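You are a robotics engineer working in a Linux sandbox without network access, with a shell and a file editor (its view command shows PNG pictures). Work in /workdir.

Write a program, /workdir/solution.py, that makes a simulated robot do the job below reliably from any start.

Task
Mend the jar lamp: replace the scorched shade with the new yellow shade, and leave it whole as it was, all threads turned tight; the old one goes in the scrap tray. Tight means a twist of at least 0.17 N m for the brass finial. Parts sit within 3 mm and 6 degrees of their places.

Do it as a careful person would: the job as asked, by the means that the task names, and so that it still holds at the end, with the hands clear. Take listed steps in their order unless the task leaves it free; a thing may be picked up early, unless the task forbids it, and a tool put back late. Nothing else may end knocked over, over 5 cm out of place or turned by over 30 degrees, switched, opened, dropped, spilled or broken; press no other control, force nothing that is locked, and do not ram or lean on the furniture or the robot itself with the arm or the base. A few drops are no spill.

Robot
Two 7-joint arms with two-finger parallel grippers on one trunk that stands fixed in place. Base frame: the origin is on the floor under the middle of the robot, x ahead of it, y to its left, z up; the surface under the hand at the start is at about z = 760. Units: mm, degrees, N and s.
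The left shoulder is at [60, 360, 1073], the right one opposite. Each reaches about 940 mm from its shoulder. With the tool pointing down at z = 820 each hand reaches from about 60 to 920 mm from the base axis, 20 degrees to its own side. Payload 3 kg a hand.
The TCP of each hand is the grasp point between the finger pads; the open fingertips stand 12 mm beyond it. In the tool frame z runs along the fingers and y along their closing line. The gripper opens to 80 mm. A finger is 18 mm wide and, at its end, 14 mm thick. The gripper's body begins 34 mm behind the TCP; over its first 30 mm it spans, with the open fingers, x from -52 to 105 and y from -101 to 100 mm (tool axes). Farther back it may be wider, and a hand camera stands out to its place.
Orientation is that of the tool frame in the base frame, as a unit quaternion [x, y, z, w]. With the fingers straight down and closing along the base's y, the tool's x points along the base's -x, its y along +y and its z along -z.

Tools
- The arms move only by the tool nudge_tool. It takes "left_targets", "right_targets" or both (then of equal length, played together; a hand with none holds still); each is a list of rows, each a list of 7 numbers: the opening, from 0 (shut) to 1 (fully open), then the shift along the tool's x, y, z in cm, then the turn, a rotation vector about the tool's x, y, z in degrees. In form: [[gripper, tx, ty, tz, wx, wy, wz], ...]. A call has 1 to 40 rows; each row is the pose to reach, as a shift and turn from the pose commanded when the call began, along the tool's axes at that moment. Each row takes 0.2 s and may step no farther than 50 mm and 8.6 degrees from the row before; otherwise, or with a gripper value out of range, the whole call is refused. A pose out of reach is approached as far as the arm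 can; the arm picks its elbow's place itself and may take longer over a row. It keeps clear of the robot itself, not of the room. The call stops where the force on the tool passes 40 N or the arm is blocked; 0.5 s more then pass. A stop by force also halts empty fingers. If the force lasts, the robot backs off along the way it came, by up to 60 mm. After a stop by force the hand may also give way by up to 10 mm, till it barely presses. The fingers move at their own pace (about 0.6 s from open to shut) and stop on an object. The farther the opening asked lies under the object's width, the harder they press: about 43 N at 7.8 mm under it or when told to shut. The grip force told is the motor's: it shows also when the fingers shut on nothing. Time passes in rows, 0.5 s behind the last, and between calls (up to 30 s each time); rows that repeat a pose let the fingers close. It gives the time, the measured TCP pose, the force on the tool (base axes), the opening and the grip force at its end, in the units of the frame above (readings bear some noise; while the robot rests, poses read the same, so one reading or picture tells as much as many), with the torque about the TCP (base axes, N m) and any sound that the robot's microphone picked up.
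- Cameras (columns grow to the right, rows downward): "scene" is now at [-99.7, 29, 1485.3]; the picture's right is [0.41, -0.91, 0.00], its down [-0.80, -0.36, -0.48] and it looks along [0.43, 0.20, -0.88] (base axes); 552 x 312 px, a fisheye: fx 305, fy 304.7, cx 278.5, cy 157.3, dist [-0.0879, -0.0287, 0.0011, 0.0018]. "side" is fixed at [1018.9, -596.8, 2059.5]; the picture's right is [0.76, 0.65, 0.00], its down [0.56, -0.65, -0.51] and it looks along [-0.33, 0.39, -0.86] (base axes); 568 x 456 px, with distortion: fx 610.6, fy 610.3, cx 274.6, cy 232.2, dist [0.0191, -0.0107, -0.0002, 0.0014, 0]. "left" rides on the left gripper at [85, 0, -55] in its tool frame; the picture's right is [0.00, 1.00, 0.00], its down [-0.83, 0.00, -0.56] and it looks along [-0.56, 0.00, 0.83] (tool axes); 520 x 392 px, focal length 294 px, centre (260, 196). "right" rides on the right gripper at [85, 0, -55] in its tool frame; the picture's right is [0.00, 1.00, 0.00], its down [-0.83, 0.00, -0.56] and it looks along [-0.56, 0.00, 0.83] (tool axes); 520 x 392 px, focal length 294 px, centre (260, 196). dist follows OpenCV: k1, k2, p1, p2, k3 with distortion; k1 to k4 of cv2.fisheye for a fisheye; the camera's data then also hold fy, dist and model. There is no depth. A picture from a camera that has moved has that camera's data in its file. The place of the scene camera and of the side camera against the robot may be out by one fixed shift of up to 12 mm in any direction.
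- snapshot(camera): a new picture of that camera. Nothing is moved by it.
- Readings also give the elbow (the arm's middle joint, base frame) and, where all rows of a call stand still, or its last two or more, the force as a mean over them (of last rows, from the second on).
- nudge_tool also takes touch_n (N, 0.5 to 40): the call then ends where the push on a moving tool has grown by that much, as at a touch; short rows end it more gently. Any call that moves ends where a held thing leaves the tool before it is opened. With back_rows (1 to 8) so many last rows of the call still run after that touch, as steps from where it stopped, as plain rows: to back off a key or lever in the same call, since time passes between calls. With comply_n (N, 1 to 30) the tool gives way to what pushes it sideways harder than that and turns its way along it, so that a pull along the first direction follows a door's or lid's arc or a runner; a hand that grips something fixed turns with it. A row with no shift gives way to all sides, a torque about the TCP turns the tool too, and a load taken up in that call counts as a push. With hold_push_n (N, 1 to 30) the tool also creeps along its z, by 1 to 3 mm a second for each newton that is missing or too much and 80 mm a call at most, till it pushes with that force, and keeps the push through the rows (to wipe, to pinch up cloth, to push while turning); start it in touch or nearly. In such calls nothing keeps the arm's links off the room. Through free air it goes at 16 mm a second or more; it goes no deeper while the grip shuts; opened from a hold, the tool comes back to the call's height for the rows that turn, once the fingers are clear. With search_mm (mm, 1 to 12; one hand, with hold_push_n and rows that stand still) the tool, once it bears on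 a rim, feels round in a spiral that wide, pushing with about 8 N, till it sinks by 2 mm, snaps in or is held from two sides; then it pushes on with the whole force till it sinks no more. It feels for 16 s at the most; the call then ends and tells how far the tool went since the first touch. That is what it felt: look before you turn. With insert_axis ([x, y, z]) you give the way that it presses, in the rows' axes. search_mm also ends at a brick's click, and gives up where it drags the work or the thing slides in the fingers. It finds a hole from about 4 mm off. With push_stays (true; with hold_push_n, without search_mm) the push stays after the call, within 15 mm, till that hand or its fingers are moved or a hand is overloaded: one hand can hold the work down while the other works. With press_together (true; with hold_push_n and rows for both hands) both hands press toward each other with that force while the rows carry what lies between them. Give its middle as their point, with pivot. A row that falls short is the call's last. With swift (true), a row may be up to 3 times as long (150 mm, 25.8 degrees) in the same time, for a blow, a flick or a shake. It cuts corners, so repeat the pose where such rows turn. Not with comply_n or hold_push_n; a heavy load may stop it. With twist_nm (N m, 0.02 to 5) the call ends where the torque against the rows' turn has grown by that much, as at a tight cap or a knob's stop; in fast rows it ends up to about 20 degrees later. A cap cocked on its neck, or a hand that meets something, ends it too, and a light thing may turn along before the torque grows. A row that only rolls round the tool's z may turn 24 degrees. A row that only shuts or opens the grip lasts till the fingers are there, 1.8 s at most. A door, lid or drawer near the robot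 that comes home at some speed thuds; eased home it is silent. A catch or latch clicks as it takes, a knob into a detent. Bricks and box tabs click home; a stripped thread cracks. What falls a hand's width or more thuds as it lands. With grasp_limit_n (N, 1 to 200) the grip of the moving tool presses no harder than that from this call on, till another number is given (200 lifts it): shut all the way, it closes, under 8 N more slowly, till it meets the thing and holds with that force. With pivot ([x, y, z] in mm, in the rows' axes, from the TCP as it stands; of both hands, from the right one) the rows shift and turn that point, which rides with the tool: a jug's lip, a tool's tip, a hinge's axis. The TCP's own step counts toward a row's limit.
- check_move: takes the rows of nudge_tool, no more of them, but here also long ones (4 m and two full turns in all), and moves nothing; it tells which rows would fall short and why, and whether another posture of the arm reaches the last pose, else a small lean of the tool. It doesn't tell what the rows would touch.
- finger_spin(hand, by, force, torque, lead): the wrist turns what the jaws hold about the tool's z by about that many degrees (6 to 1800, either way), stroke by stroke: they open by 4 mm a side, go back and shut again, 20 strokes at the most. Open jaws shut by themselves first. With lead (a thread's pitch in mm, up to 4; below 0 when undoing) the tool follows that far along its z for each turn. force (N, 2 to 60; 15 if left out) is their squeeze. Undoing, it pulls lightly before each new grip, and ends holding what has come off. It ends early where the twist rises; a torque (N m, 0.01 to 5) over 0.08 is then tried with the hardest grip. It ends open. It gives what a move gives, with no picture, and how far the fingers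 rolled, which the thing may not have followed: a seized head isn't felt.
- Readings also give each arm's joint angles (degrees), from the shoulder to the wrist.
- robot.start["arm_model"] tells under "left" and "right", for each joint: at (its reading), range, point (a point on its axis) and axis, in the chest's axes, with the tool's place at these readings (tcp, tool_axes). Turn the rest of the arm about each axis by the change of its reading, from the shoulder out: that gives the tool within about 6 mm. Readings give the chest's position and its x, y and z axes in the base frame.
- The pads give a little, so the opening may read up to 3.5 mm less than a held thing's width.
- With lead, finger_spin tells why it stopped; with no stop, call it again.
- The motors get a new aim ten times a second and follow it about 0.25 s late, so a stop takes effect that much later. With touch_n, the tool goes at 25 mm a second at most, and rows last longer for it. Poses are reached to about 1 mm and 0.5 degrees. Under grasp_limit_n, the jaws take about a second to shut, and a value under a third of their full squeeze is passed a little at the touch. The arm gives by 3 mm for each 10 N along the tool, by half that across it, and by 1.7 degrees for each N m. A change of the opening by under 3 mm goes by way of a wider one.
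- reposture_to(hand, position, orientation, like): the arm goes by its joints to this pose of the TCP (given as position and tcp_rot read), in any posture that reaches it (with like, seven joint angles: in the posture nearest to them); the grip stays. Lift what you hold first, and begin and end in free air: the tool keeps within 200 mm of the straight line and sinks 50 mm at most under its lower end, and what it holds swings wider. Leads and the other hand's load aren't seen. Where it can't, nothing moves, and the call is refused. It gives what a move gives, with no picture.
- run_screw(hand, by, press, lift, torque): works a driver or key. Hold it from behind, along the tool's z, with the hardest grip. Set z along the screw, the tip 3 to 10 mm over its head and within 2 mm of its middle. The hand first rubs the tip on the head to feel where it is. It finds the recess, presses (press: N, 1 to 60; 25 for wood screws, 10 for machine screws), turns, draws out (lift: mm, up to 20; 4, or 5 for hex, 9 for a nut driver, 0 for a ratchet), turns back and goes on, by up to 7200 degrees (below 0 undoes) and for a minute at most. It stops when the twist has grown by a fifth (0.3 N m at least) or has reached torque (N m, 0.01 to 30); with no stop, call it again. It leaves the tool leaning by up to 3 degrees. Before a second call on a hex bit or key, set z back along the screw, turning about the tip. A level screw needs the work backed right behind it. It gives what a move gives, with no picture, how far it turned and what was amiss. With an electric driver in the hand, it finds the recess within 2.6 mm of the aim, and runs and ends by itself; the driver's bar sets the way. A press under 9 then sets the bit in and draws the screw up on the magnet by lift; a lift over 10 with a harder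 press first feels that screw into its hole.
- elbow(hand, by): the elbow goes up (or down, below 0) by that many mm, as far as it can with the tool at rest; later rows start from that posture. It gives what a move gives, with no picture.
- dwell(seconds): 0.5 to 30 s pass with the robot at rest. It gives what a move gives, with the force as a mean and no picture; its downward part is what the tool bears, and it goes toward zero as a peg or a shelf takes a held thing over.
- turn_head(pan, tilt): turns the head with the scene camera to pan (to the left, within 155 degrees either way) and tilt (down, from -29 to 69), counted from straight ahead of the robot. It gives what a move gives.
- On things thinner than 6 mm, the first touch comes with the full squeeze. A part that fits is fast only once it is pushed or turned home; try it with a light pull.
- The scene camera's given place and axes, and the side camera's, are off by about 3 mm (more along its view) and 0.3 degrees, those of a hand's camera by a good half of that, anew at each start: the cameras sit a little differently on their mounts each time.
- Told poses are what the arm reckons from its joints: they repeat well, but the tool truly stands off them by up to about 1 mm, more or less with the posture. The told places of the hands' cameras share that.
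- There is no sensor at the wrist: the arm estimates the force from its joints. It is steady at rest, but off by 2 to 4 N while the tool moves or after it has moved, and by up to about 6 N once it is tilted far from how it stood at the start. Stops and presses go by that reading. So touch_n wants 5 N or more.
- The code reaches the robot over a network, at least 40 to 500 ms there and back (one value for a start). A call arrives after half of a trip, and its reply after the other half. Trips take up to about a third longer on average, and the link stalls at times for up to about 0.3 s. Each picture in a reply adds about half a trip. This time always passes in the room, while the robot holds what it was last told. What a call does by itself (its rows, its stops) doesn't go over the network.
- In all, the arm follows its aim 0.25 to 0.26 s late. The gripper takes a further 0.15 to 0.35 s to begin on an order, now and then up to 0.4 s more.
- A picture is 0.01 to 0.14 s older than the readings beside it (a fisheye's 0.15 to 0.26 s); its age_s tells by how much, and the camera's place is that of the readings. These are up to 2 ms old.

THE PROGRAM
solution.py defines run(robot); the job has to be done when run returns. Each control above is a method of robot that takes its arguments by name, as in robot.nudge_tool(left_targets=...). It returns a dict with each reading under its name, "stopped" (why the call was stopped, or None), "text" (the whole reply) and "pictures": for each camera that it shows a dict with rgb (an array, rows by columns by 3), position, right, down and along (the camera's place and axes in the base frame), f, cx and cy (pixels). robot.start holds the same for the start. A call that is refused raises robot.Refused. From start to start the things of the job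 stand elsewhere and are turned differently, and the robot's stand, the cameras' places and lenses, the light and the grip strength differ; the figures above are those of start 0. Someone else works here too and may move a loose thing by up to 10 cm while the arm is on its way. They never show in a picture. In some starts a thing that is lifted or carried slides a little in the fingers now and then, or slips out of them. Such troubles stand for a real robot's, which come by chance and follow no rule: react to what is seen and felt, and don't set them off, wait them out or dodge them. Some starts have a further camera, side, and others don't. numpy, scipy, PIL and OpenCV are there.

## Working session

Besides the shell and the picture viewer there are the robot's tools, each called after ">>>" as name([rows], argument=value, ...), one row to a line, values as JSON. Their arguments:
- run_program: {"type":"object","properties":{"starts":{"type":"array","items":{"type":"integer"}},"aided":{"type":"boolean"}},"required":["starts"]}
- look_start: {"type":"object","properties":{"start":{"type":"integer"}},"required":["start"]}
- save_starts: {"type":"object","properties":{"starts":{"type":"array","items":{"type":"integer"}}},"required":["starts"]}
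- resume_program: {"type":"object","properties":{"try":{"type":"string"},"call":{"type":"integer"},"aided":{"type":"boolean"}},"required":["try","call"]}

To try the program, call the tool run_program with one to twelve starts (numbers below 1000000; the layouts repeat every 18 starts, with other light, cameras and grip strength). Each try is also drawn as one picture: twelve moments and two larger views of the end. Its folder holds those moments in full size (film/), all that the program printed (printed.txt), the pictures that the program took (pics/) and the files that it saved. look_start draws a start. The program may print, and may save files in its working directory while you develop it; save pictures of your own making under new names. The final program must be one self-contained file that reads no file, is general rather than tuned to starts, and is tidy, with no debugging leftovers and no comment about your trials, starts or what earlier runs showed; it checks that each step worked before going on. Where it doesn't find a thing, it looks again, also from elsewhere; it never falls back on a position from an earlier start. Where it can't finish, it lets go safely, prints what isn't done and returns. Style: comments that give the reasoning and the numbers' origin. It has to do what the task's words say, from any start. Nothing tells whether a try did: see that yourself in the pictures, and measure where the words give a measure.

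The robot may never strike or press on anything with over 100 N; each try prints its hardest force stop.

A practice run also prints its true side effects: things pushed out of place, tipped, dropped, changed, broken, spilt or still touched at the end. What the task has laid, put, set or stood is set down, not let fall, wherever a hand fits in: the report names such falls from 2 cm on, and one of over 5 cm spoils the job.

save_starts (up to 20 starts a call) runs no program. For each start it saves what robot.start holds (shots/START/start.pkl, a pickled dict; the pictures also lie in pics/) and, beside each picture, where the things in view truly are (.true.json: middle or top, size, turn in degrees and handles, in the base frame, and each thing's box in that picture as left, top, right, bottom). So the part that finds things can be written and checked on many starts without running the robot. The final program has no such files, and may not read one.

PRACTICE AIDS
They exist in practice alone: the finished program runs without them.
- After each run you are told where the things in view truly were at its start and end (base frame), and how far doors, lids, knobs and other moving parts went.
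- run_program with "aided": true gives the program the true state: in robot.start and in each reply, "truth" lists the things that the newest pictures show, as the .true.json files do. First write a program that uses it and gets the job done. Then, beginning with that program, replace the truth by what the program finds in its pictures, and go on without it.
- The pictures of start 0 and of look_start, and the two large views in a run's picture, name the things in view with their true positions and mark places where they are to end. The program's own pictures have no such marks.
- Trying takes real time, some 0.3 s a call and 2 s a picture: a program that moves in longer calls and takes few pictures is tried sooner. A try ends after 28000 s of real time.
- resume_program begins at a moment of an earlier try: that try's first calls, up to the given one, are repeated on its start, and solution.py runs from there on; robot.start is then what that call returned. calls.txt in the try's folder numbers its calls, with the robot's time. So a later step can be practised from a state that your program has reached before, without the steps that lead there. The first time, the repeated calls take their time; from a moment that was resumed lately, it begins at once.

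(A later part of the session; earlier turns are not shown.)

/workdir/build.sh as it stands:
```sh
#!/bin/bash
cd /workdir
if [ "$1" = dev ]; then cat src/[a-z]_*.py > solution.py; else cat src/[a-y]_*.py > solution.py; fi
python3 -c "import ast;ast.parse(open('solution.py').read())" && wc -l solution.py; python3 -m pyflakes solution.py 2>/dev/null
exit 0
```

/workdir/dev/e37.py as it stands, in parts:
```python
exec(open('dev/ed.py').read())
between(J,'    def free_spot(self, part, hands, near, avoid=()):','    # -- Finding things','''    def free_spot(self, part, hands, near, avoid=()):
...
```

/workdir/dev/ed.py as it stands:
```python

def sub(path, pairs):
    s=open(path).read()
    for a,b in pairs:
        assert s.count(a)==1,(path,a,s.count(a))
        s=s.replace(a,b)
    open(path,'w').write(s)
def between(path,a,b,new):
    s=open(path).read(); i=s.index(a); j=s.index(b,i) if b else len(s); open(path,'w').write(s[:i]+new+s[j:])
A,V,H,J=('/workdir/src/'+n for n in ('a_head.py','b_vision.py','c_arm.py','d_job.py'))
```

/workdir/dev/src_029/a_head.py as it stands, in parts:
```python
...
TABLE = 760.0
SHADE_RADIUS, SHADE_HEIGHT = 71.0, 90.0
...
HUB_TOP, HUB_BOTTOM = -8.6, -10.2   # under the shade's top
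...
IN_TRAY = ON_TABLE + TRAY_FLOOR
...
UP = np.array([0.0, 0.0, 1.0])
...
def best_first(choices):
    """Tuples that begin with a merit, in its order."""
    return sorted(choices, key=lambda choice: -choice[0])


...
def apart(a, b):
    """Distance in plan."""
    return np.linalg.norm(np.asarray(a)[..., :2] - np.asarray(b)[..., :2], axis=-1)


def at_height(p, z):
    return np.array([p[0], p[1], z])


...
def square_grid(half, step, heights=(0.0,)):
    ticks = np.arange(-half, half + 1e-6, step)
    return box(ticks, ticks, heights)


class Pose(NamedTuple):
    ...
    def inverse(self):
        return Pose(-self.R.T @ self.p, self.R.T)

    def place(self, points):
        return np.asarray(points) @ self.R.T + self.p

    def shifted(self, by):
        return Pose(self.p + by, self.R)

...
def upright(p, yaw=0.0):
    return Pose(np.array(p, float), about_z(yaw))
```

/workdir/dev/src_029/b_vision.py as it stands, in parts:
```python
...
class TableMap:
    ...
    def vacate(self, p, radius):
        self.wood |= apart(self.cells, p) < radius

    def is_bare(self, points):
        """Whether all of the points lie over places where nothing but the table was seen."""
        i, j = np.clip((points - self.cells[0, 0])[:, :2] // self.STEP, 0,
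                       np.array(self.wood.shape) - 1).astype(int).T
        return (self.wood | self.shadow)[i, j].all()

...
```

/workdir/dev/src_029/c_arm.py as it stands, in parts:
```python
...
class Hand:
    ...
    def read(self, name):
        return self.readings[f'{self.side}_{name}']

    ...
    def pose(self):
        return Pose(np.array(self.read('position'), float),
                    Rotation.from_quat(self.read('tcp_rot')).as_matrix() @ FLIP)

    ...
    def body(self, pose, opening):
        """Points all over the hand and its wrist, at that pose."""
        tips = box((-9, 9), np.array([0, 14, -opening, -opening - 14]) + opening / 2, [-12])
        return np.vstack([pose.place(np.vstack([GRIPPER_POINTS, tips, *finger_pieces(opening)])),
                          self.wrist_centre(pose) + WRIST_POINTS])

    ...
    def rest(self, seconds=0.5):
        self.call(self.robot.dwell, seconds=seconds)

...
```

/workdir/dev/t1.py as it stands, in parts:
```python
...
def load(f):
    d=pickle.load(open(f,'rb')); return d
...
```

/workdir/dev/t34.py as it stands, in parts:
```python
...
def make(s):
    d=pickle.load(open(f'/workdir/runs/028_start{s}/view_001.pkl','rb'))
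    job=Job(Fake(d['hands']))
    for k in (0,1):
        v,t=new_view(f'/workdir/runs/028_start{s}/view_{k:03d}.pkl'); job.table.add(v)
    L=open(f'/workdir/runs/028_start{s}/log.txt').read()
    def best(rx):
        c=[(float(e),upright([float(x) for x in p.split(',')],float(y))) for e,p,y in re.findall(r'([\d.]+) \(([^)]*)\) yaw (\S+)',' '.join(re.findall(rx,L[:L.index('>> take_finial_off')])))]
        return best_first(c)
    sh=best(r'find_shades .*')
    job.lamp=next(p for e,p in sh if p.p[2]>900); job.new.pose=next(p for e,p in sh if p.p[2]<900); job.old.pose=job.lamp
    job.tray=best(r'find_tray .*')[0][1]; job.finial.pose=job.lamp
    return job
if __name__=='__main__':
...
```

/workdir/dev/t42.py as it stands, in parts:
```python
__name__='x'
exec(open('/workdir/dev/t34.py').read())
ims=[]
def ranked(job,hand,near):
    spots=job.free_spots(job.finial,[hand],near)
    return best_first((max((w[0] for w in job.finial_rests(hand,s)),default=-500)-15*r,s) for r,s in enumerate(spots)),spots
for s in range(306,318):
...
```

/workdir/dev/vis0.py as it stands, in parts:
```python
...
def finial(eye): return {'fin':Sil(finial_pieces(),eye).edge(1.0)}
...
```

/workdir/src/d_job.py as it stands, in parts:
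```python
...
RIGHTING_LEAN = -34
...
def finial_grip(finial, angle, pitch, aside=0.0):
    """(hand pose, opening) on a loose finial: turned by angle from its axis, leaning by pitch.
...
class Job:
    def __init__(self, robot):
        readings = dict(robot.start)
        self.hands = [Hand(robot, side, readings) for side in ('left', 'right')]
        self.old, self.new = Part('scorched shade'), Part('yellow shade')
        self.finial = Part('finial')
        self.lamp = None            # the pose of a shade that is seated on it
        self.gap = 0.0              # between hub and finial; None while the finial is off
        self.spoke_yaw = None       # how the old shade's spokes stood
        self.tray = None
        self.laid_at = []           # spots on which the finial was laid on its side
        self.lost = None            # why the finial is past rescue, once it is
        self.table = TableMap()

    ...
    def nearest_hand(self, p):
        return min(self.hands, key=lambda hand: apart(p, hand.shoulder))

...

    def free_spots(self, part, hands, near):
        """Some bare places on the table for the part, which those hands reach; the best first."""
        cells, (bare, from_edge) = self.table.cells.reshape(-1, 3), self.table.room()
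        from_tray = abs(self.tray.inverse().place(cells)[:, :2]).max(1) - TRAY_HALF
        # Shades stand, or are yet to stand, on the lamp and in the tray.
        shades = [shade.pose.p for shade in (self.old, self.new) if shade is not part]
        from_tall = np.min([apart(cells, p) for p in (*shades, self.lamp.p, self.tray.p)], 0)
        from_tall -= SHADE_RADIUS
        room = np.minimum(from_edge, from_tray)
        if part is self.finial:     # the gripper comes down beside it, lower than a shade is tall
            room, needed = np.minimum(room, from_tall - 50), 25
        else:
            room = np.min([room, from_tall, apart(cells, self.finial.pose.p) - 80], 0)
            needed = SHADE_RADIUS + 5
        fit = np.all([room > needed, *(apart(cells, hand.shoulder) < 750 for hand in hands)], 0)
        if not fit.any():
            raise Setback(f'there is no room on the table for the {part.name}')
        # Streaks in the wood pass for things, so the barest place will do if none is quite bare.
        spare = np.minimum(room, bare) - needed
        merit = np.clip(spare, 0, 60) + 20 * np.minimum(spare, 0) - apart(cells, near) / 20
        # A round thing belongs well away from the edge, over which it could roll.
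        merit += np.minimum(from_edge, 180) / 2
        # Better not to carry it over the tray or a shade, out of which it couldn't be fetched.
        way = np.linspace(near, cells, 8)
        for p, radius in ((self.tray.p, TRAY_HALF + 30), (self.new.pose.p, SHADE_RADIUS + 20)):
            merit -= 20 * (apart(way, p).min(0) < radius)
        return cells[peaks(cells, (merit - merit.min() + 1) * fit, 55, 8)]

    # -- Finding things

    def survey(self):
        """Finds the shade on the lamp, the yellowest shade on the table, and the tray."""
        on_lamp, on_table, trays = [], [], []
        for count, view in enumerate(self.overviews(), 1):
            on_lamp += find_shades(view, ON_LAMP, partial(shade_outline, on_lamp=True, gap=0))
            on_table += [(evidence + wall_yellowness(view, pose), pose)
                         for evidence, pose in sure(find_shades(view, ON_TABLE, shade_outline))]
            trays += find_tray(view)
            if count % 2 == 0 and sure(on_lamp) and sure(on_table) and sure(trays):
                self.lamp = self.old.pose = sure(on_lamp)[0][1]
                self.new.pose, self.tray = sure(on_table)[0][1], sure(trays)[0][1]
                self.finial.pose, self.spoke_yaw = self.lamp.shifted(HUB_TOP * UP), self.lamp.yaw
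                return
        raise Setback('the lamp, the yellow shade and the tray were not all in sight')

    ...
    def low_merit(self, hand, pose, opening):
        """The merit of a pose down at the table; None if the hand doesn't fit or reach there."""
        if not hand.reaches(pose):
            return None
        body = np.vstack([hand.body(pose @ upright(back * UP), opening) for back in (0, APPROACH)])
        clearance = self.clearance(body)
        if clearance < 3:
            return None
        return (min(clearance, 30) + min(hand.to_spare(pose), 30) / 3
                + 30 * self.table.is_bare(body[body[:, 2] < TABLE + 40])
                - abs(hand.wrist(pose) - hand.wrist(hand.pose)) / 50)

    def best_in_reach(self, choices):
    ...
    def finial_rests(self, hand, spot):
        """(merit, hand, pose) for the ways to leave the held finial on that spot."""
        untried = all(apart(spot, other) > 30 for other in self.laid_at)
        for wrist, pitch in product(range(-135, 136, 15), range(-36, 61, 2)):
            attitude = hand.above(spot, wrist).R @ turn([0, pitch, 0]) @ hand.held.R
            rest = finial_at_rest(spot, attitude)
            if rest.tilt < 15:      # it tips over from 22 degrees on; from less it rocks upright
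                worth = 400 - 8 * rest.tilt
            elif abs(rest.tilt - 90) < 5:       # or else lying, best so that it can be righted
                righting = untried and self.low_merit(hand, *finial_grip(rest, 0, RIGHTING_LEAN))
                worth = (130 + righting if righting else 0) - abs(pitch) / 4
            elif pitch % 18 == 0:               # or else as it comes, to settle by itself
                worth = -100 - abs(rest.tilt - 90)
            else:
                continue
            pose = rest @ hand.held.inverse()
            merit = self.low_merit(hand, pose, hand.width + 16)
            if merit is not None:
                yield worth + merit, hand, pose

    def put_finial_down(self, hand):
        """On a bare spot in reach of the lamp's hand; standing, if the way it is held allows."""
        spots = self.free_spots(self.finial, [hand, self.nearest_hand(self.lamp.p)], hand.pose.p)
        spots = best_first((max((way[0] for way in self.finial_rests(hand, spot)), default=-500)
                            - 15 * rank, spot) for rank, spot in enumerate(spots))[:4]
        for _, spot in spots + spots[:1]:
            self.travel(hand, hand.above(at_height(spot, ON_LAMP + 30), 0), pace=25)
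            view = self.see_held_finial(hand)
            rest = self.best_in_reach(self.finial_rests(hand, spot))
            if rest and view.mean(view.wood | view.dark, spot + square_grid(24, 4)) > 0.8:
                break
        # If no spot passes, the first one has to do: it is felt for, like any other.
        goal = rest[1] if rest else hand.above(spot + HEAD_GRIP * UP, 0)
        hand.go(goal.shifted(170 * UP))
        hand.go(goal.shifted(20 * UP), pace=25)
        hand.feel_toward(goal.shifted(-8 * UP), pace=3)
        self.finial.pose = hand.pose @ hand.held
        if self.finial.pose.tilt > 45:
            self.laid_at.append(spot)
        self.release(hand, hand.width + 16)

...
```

View /workdir/v/m.png

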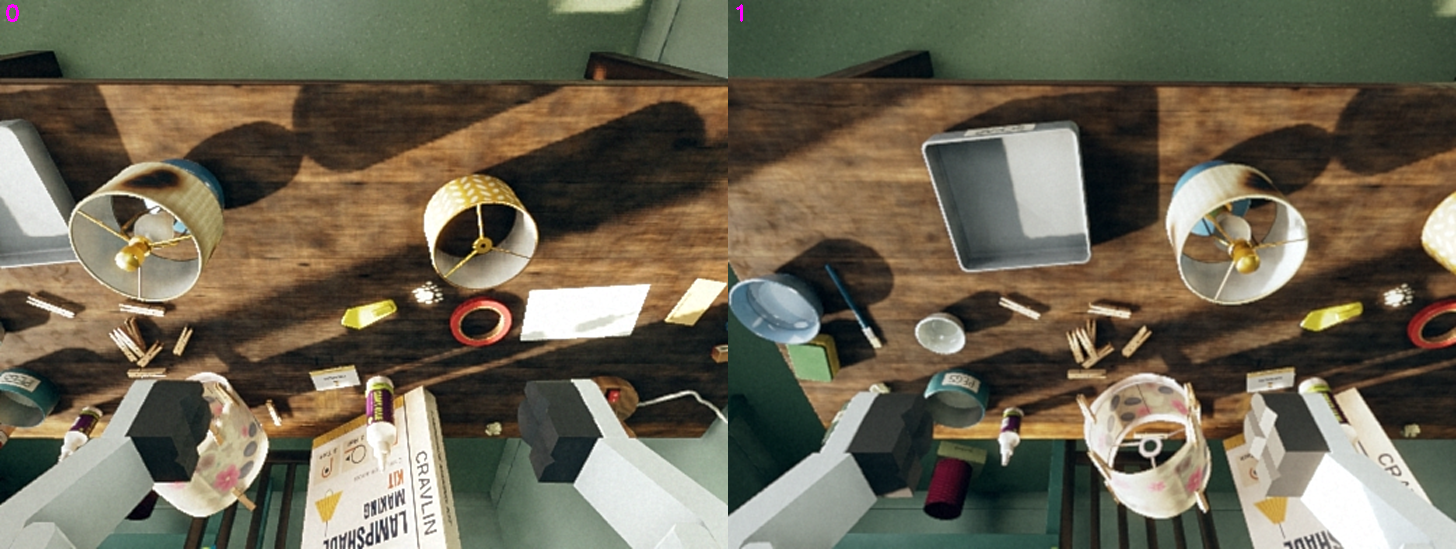

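```bash
cd /workdir && python3 - <<'E'
import pickle,glob,os
best={}
for r in sorted(glob.glob('runs/0[23]*')):
    v=sorted(glob.glob(r+'/view_*.pkl'))
    if not v: continue
    s=int(r.split('start')[1])%18
    T=pickle.load(open(v[-1],'rb')).get('truth') or {}
    for k,t in T.items():
        if 'size' in t: best.setdefault(s,{})[k]=t
names=sorted({k for d in best.values() for k in d})
print(names)
for s in sorted(best):
    print(s,[int(x) for x in best[s].get('blue jar lamp',{}).get('centre',[0,0])[:2]],[(k,[int(x) for x in t['centre'][:2]],[int(x) for x in t['size']],t['foot_top_z'][1]) for k,t in best[s].items() if t['foot_top_z'][1]>800 and k not in('blue jar lamp','yellow shade','scorched shade','brass finial','clothes peg')])
E
ls runs/030_start306/pics | head
```

```text
['blue jar lamp', 'brass finial', 'business card', 'crumpled backing paper', 'double-sided tape roll', 'floral lampshade', 'glue brush', 'glue dish', 'glue nozzle', 'lampshade kit box', 'large glue bottle', 'light bulb', 'lining panel', 'nozzle cap', 'scorched shade', 'scrap tray', 'shade ring', 'swing tag', 'tucking tool', 'water bowl', 'wooden lamp base', 'yellow shade']
0 [601, -42] [('nozzle cap', [1022, 243], [15, 15, 29], 948.0), ('glue nozzle', [1022, 243], [28, 30, 43], 941.0), ('large glue bottle', [1022, 243], [52, 52, 149], 909.0), ('water bowl', [800, -724], [136, 133, 46], 806.0)]
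1 [639, -61] [('large glue bottle', [972, 243], [52, 52, 149], 909.0), ('water bowl', [750, -724], [136, 133, 46], 806.0), ('nozzle cap', [972, 243], [15, 15, 29], 948.0), ('glue nozzle', [972, 243], [28, 30, 43], 941.0)]
2 [552, 173] [('nozzle cap', [922, 293], [15, 15, 29], 948.0), ('glue nozzle', [922, 293], [28, 30, 43], 941.0), ('large glue bottle', [922, 293], [52, 52, 149], 909.0), ('lampshade kit box', [1038, 279], [298, 44, 308], 1068.0), ('floral lampshade', [965, -48], [203, 203, 114], 963.0), ('wooden lamp base', [965, 750], [140, 140, 298], 1058.0)]
3 [505, 131] [('nozzle cap', [972, 293], [15, 15, 29], 948.0), ('glue nozzle', [972, 293], [28, 30, 43], 941.0), ('large glue bottle', [972, 293], [52, 52, 149], 909.0), ('lampshade kit box', [1088, 279], [298, 44, 308], 1068.0), ('floral lampshade', [1015, -48], [203, 203, 114], 963.0), ('wooden lamp base', [1015, 750], [140, 140, 298], 1058.0)]
4 [637, 216] [('nozzle cap', [1072, 343], [15, 15, 29], 948.0), ('glue nozzle', [1072, 343], [28, 30, 43], 941.0), ('large glue bottle', [1072, 343], [52, 52, 149], 909.0), ('lampshade kit box', [1188, 329], [298, 44, 308], 1068.0), ('wooden lamp base', [1115, 800], [140, 140, 298], 1058.0)]
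5 [631, 14] [('nozzle cap', [972, 143], [15, 15, 29], 948.0), ('glue nozzle', [972, 143], [28, 30, 43], 941.0), ('large glue bottle', [972, 143], [52, 52, 149], 909.0), ('shade ring', [1015, 600], [42, 42, 11], 1036.0), ('light bulb', [1015, 600], [56, 56, 103], 1139.0), ('wooden lamp base', [1015, 600], [140, 140, 298], 1058.0), ('lampshade kit box', [1087, 129], [298, 44, 308], 1068.0)]
6 [582, 39] [('nozzle cap', [972, 243], [15, 15, 29], 948.0), ('glue nozzle', [972, 243], [28, 30, 43], 941.0), ('floral lampshade', [1015, -97], [203, 203, 114], 963.0), ('large glue bottle', [972, 243], [52, 52, 149], 909.0), ('lampshade kit box', [1087, 229], [298, 44, 308], 1068.0), ('wooden lamp base', [1015, 700], [140, 140, 298], 1058.0), ('light bulb', [1015, 700], [56, 56, 103], 1139.0)]
7 [587, -63] [('water bowl', [800, -774], [136, 133, 46], 806.0), ('nozzle cap', [1022, 193], [15, 15, 29], 948.0), ('glue nozzle', [1022, 193], [28, 30, 43], 941.0), ('large glue bottle', [1022, 193], [52, 52, 149], 909.0)]
8 [696, -86] [('water bowl', [850, -724], [136, 133, 46], 806.0)]
9 [574, 141] [('nozzle cap', [922, 293], [15, 15, 29], 948.0), ('glue nozzle', [922, 293], [28, 30, 43], 941.0), ('large glue bottle', [922, 293], [52, 52, 149], 909.0), ('lampshade kit box', [1038, 279], [298, 44, 308], 1068.0)]
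10 [759, 16] [('floral lampshade', [1115, -48], [203, 203, 114], 963.0), ('glue nozzle', [1072, 293], [28, 30, 43], 941.0), ('large glue bottle', [1072, 293], [52, 52, 149], 909.0), ('nozzle cap', [1072, 293], [15, 15, 29], 948.0), ('wooden lamp base', [1115, 750], [140, 140, 298], 1058.0)]
11 [617, 48] [('nozzle cap', [1022, 343], [15, 15, 29], 948.0), ('glue nozzle', [1022, 343], [28, 30, 43], 941.0), ('large glue bottle', [1022, 343], [52, 52, 149], 909.0), ('shade ring', [1065, 800], [42, 42, 11], 1036.0), ('light bulb', [1065, 800], [56, 56, 103], 1139.0), ('wooden lamp base', [1065, 800], [140, 140, 298], 1058.0), ('lampshade kit box', [1138, 329], [298, 44, 308], 1068.0), ('floral lampshade', [1065, 2], [203, 203, 114], 963.0), ('water bowl', [800, -624], [136, 133, 46], 806.0)]
12 [775, -49] [('nozzle cap', [1122, 143], [15, 15, 29], 948.0), ('glue nozzle', [1122, 143], [28, 30, 43], 941.0), ('large glue bottle', [1122, 143], [52, 52, 149], 909.0)]
13 [700, 14] [('nozzle cap', [1072, 143], [15, 15, 29], 948.0), ('glue nozzle', [1072, 143], [28, 30, 43], 941.0), ('large glue bottle', [1072, 143], [52, 52, 149], 909.0)]
14 [804, -77] [('nozzle cap', [1072, 143], [15, 15, 29], 948.0)]
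15 [674, -44] [('nozzle cap', [972, 243], [15, 15, 29], 948.0), ('glue nozzle', [972, 243], [28, 30, 43], 941.0), ('large glue bottle', [972, 243], [52, 52, 149], 909.0)]
16 [612, 43] [('nozzle cap', [1022, 243], [15, 15, 29], 948.0), ('glue nozzle', [1022, 243], [28, 30, 43], 941.0), ('large glue bottle', [1022, 243], [52, 52, 149], 909.0)]
17 [749, 0] [('nozzle cap', [1122, 293], [15, 15, 29], 948.0), ('glue nozzle', [1122, 293], [28, 30, 43], 941.0), ('large glue bottle', [1122, 293], [52, 52, 149], 909.0)]
000_left.json
000_left.png
000_right.json
000_right.png
000_scene.json
000_scene.png
000_side.json
000_side.png
004_left.json
004_left.png
```

```bash
cd /workdir && python3 - <<'E'
exec(open('dev/ed.py').read())
sub(J,[("""        self.tray = None
""","""        self.tray = None
        self.depth = None           # how far ahead the parts stood; things behind may be tall
"""),
("""                self.finial.pose, self.spoke_yaw = self.lamp.shifted(HUB_TOP * UP), self.lamp.yaw
""","""                self.finial.pose, self.spoke_yaw = self.lamp.shifted(HUB_TOP * UP), self.lamp.yaw
                self.depth = max(self.lamp.p[0], self.new.pose.p[0], self.tray.p[0]) + SHADE_RADIUS
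"""),
("""        merit += np.minimum(from_edge, 180) / 2
""","""        merit += np.minimum(from_edge, 180) / 2 - np.maximum(cells[:, 0] - self.depth, 0)
"""),
("""                + 30 * self.table.is_bare(body[body[:, 2] < TABLE + 40])
""","""                + 30 * self.table.is_bare(body[body[:, 2] < TABLE + 40])
                - max(body[:, 0].max() - self.depth - 80, 0) / 2
"""),
("""        \"\"\"(merit, hand, pose) for the ways to leave the held finial on that spot.\"\"\"
""","""        \"\"\"(merit, hand, pose) for the ways to leave the held finial on that spot. The merit's
        thousands tell how it is left: standing, lying so that it can be righted, or else.\"\"\"
"""),
("""                worth = 400 - 8 * rest.tilt
            elif abs(rest.tilt - 90) < 5:       # or else lying, best so that it can be righted
                righting = untried and self.low_merit(hand, *finial_grip(rest, 0, RIGHTING_LEAN))
                worth = (130 + righting if righting else 0) - abs(pitch) / 4
            elif pitch % 18 == 0:               # or else as it comes, to settle by itself
                worth = -100 - abs(rest.tilt - 90)
""","""                worth = 2000 - 8 * rest.tilt
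            elif abs(rest.tilt - 90) < 5:
                righting = untried and self.low_merit(hand, *finial_grip(rest, 0, RIGHTING_LEAN))
                worth = (1000 + righting if righting else 0) - abs(pitch) / 4
            elif pitch % 18 == 0:   # as it comes, to settle by itself
                worth = -100 - abs(rest.tilt - 90)
"""),
("""        spots = self.free_spots(self.finial, [hand, self.nearest_hand(self.lamp.p)], hand.pose.p)
        spots = best_first((max((way[0] for way in self.finial_rests(hand, spot)), default=-500)
                            - 15 * rank, spot) for rank, spot in enumerate(spots))[:4]
        for _, spot in spots + spots[:1]:
""","""        def grade(spot):
            return max((round(way[0] / 1000) for way in self.finial_rests(hand, spot)), default=-1)

        spots = self.free_spots(self.finial, [hand, self.nearest_hand(self.lamp.p)], hand.pose.p)
        spots = sorted(spots, key=grade, reverse=True)[:4]
        for spot in spots + spots[:1]:
"""),
])
s=open('dev/t34.py').read().replace("job.finial.pose=job.lamp\n","job.finial.pose=job.lamp; job.depth=max(job.lamp.p[0],job.new.pose.p[0],job.tray.p[0])+71\n",1); open('dev/t34.py','w').write(s)
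s=open('dev/t42.py').read().replace("default=-500)-15*r,s)","default=-500),s)").replace("return best_first((max","return sorted(((max").replace("for r,s in enumerate(spots)),spots","for r,s in enumerate(spots)),key=lambda q:-round(q[0]/1000)),spots"); open('dev/t42.py','w').write(s)
E
awk 'length>100' src/[a-y]_*.py; python3 dev/t42.py
```

```text
306 2.2s 2070 [595. 165.] first [595. 165.] [(1137, [595, 165]), (1136, [595, 165]), (70, [595, 165]), (2051, [595, 165])]
307 2.1s 2064 [ 710. -515.] first [ 710. -515.] [(1081, [710, -515]), (1079, [710, -515]), (65, [710, -515]), (2054, [710, -515])]
308 2.2s 2070 [595. -30.] first [595. -30.] [(1100, [595, -30]), (1098, [595, -30]), (70, [595, -30]), (2057, [595, -30])]
309 2.3s 2047 [665.   0.] first [665.   0.] [(1070, [665, 0]), (1070, [665, 0]), (62, [665, 0]), (2031, [665, 0])]
310 2.0s 2070 [695.  15.] first [695.  15.] [(1101, [695, 15]), (1099, [695, 15]), (70, [695, 15]), (2058, [695, 15])]
311 2.2s 2011 [705. 165.] first [705. 165.] [(1139, [585, 215]), (1136, [585, 215]), (70, [585, 215]), (2067, [585, 215])]
312 2.1s 2070 [660. 415.] first [660. 415.] [(1139, [660, 415]), (1128, [660, 415]), (70, [660, 415]), (2067, [660, 415])]
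313 2.1s 2068 [ 670. -510.] first [ 670. -510.] [(1112, [670, -510]), (1108, [670, -510]), (67, [670, -510]), (2039, [670, -510])]
314 2.0s 2035 [ 770. -240.] first [ 770. -240.] [(1137, [620, 105]), (1136, [620, 105]), (32, [770, -240]), (2038, [620, 105])]
315 2.0s 2070 [590. -65.] first [590. -65.] [(1127, [590, -65]), (1125, [590, -65]), (70, [590, -65]), (2054, [590, -65])]
316 2.0s 2063 [790. 190.] first [790. 190.] [(1139, [790, 220]), (1136, [790, 220]), (70, [790, 220]), (2067, [790, 220])]
317 2.0s 2053 [725. 200.] first [725. 200.] [(1139, [720, 230]), (1121, [720, 230]), (70, [720, 230]), (2048, [720, 230])]
```

View /workdir/v/m.png

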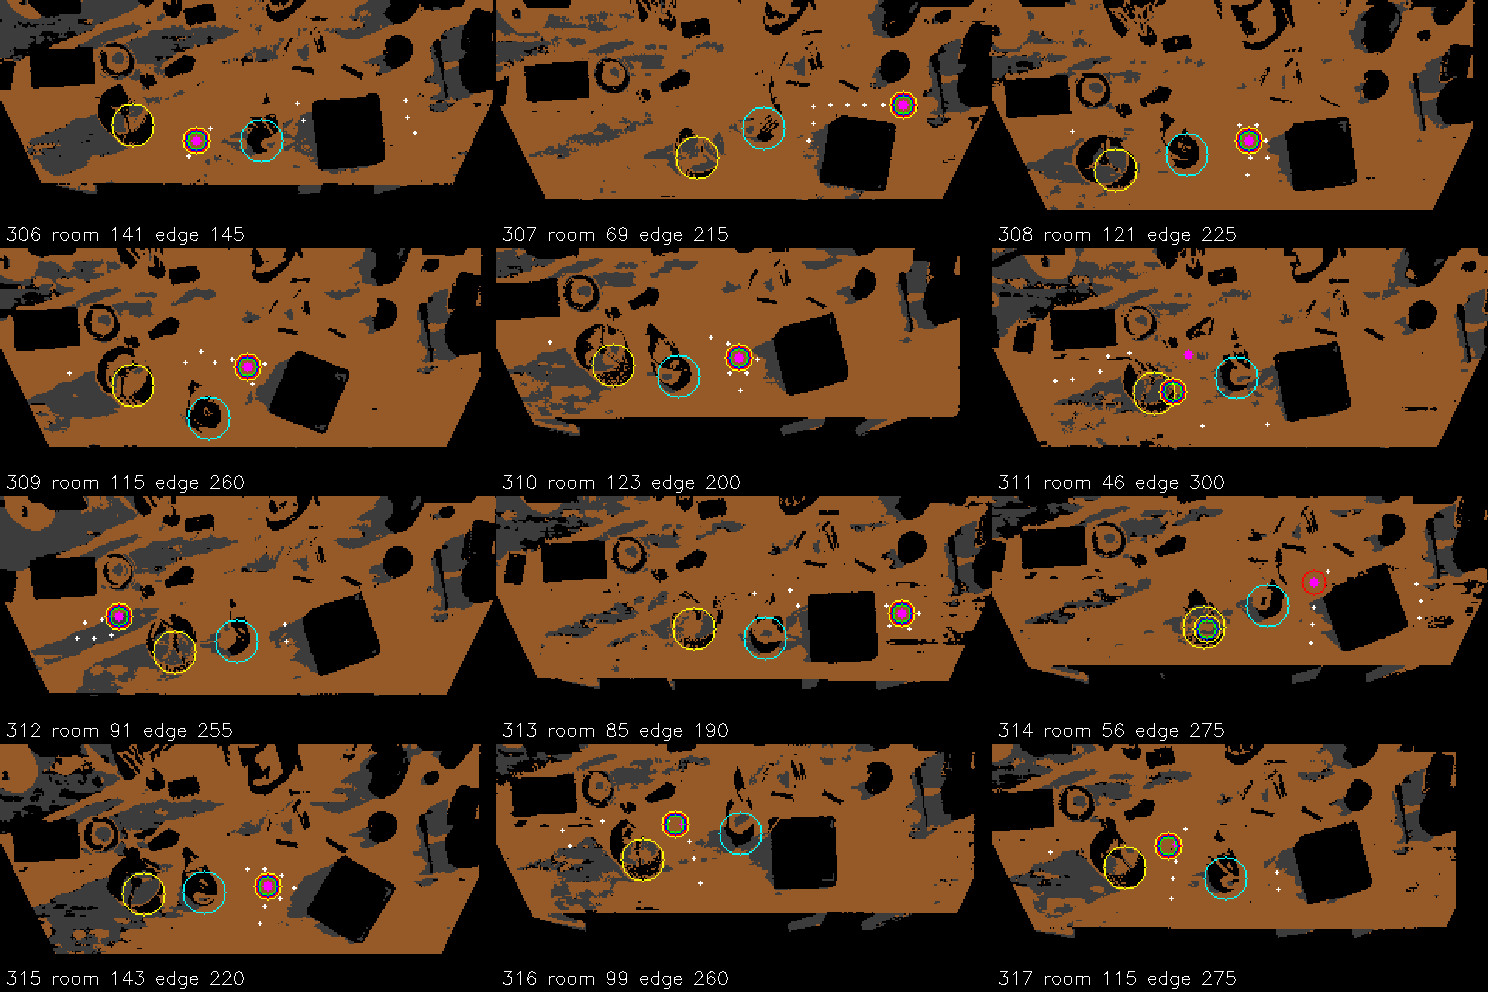

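```bash
cd /workdir && python3 - <<'E'
exec(open('dev/ed.py').read())
sub(J,[("- apart(cells, near) / 20","- apart(cells, near) / 8")])
E
python3 dev/t42.py
```

```text
306 1.9s 2070 [595. 165.] first [595. 165.] [(1137, [595, 165]), (1136, [595, 165]), (70, [595, 165]), (2051, [595, 165])]
307 1.8s 2049 [ 705. -225.] first [ 705. -225.] [(1001, [705, -225]), (1013, [705, -225]), (45, [705, -225]), (1941, [710, -280])]
308 1.9s 2070 [595. -30.] first [595. -30.] [(1100, [595, -30]), (1098, [595, -30]), (70, [595, -30]), (2057, [595, -30])]
309 1.8s 2047 [665.   0.] first [665.   0.] [(1070, [665, 0]), (1070, [665, 0]), (62, [665, 0]), (2031, [665, 0])]
310 1.8s 2070 [695.  15.] first [695.  15.] [(1101, [695, 15]), (1099, [695, 15]), (70, [695, 15]), (2058, [695, 15])]
311 1.8s 2011 [705. 165.] first [705. 165.] [(1139, [585, 215]), (1136, [585, 215]), (70, [585, 215]), (2067, [585, 215])]
312 1.8s 2047 [ 635. -120.] first [ 635. -120.] [(1138, [650, 395]), (1127, [650, 395]), (41, [635, -120]), (2015, [525, -125])]
313 2.6s 1999 [ 695. -175.] first [ 695. -175.] [(1105, [675, -510]), (1100, [675, -510]), (-500, [695, -175]), (2039, [675, -510])]
314 2.4s 2035 [ 770. -240.] first [ 770. -240.] [(1068, [590, -230]), (1065, [590, -230]), (32, [770, -240]), (2025, [590, -230])]
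315 2.7s 2070 [590. -65.] first [590. -65.] [(1127, [590, -65]), (1125, [590, -65]), (70, [590, -65]), (2054, [590, -65])]
316 2.6s 2063 [790. 190.] first [790. 190.] [(1139, [790, 220]), (1136, [790, 220]), (70, [790, 220]), (2067, [790, 220])]
317 2.6s 2053 [725. 200.] first [725. 200.] [(1139, [725, 225]), (1112, [725, 225]), (70, [725, 225]), (2045, [725, 225])]
```

View /workdir/v/m.png

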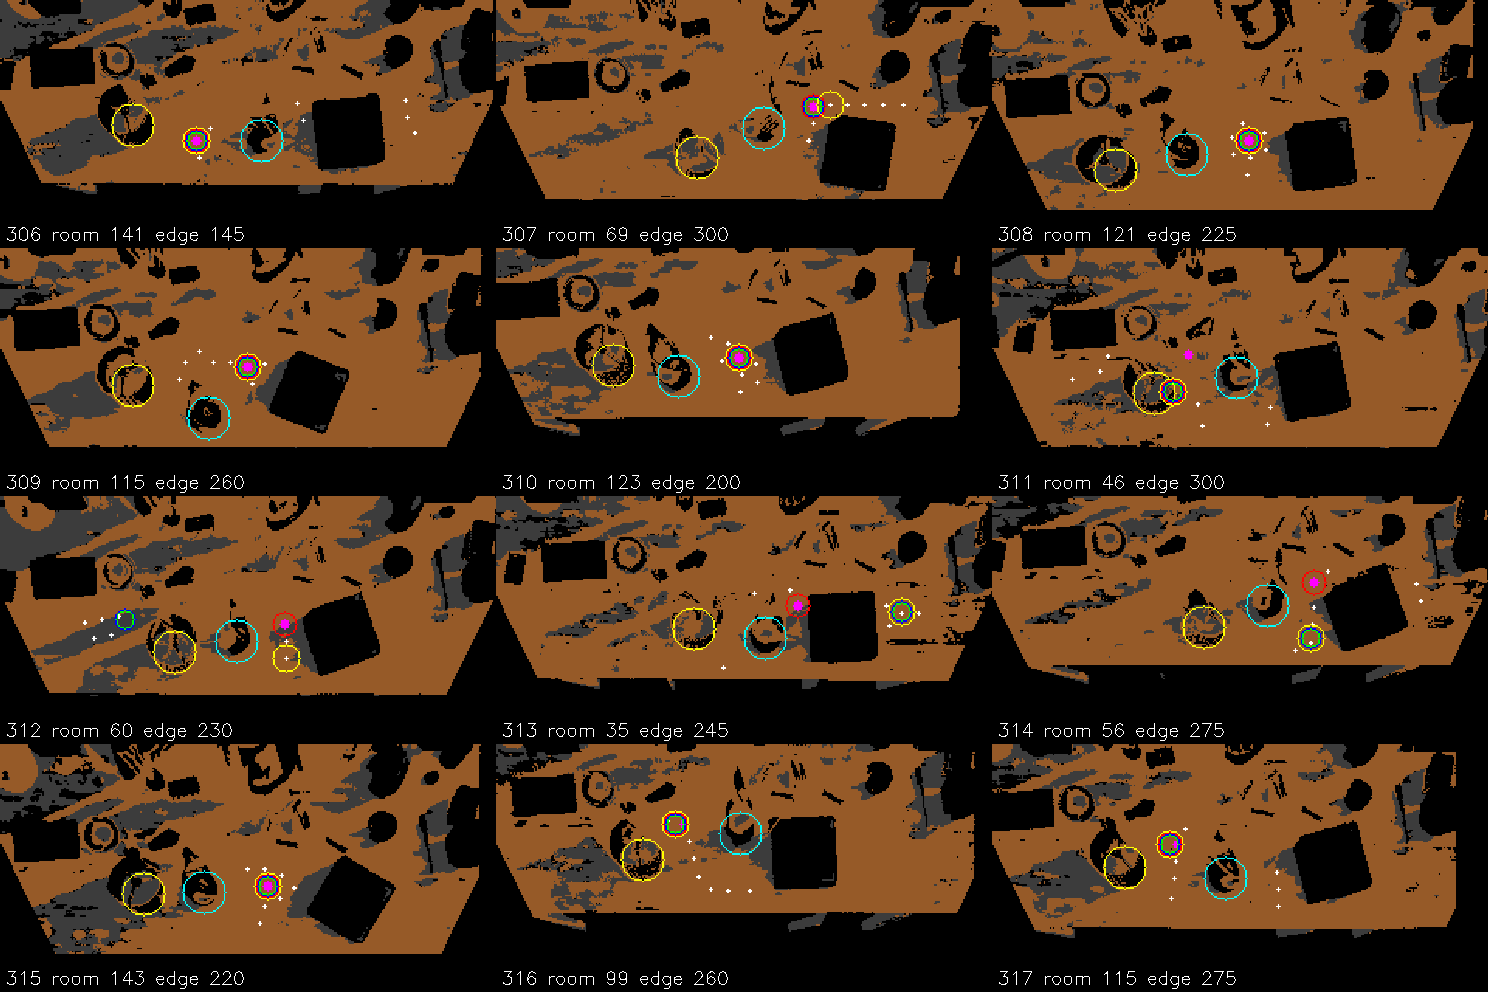

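```bash
cd /workdir && cat > dev/t43.py <<'E'
__name__='x'
exec(open('/workdir/dev/t34.py').read())
import inspect as I,textwrap
src=open('/workdir/src/d_job.py').read(); body=textwrap.dedent(src[src.index('    def free_spots'):src.index('    # -- Finding things')])
rng=np.random.default_rng(0)
offs=[o for o in square_grid(100,25) if 20<apart(o,0*UP)<=101]
for s in range(306,318):
    row=[]; cache={}
    for w in (20,12,8):
        job=make(s); hand=job.nearest_hand(job.lamp.p); ns=dict(globals()); exec(body.replace('near) / 8',f'near) / {w}'),ns)
        p=ns['free_spots'](job,job.finial,[hand],job.lamp.p)[0]; key=tuple(p)
        if key not in cache:
            job.table.vacate(job.new.pose.p,71); job.new.pose=job.lamp; job.old.pose=upright(at_height(job.tray.p,IN_TRAY))
            n=ok=anyk=0
            for o in offs:
                q=p+o
                if apart(q,job.lamp.p)<85 or abs(job.tray.inverse().place(q)[:2]).max()<115: continue
                job.finial.pose=upright(q); n+=1
                ok+=any(job.low_merit(hand,*finial_grip(job.finial.pose,a,0,d)) is not None for a in range(0,360,15) for d in (0,-6,6))
            cache[key]=f'{p[:2].astype(int)} d{apart(p,job.lamp.p):.0f} {ok}/{n}'
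        row.append(cache[key])
    print(s,' | '.join(row),flush=True)
E
python3 dev/t43.py; grep -h -B3 -A3 "has been moved" runs/028_*/log.txt | grep -c moved; for r in runs/029_* runs/030_*; do python3 - $r <<'E'
import sys,re
L=open(sys.argv[1]+'/log.txt').read().split('\n'); last=None
for l in L:
    m=re.search(r'TRUTH brass finial \(\[(.*?)\], (\S+), (\S+)\)',l)
    if m:
        p=eval(m[1])
        if last and last[2]<782 and p[2]<782 and abs(p[0]-last[0])+abs(p[1]-last[1])>25: print(sys.argv[1],l[:9],last,p,m[3])
        last=p
E
done
```

```text
306 [595 165] d208 39/48 | [595 165] d208 39/48 | [595 165] d208 39/48
307 [ 710 -515] d459 47/47 | [ 705 -225] d176 36/45 | [ 705 -225] d176 36/45
308 [595 -30] d207 45/48 | [595 -30] d207 45/48 | [595 -30] d207 45/48
309 [665   0] d206 41/48 | [665   0] d206 41/48 | [665   0] d206 41/48
310 [695  15] d206 43/48 | [695  15] d206 43/48 | [695  15] d206 43/48
311 [705 165] d167 41/47 | [705 165] d167 41/47 | [705 165] d167 41/47
312 [660 415] d384 48/48 | [660 415] d384 48/48 | [ 635 -120] d167 20/36
313 [ 670 -510] d451 47/47 | [ 670 -510] d451 47/47 | [ 695 -175] d151 19/31
314 [ 770 -240] d170 32/39 | [ 770 -240] d170 32/39 | [ 770 -240] d170 32/39
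315 [590 -65] d206 45/48 | [590 -65] d206 45/48 | [590 -65] d206 45/48
316 [790 190] d178 35/47 | [790 190] d178 35/47 | [790 190] d178 35/47
317 [725 200] d185 43/48 | [725 200] d185 43/48 | [725 200] d185 43/48
7
runs/029_start310 [ 168.3]  (1003.0, 435.0, 773.0) (1099.0, 473.0, 773.0) 91
runs/029_start312 [ 228.0]  (765.0, 105.0, 777.0) (814.0, 88.0, 777.0) 0
runs/030_start306 [ 505.6]  (593.0, 165.0, 777.0) (533.0, 161.0, 777.0) 0
```

```bash
cd /workdir && sed -i 's|apart(cells, near) / 8|apart(cells, near) / 12|' src/d_job.py && cat > dev/fault4.py <<'E'
def FAULTS(rng):
    plan = {}
    if rng.random() < 0.6: plan[('finial', 1, int(rng.integers(2, 6)))] = (round(rng.uniform(0, 1), 2), round(rng.uniform(0, 4)))
    else: plan[('finial', 2, int(rng.integers(2, 4)))] = (round(rng.uniform(0, 1), 2), round(rng.uniform(0, 4)))
    if rng.random() < 0.5: plan[('finial', 3, int(rng.integers(1, 3)))] = (round(rng.uniform(0, 1), 2), round(rng.uniform(0, 4)))
    if rng.random() < 0.5: plan[(['scorched shade', 'yellow shade'][int(rng.integers(2))], 1, int(rng.integers(2, 4)))] = (round(rng.uniform(0, 1), 2), round(rng.uniform(0, 4)))
    return plan
E
./build.sh dev && cat dev/fault.py dev/fault4.py >> solution.py && python3 -c "import ast;ast.parse(open('solution.py').read())"
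```

```text
1867 solution.py
```

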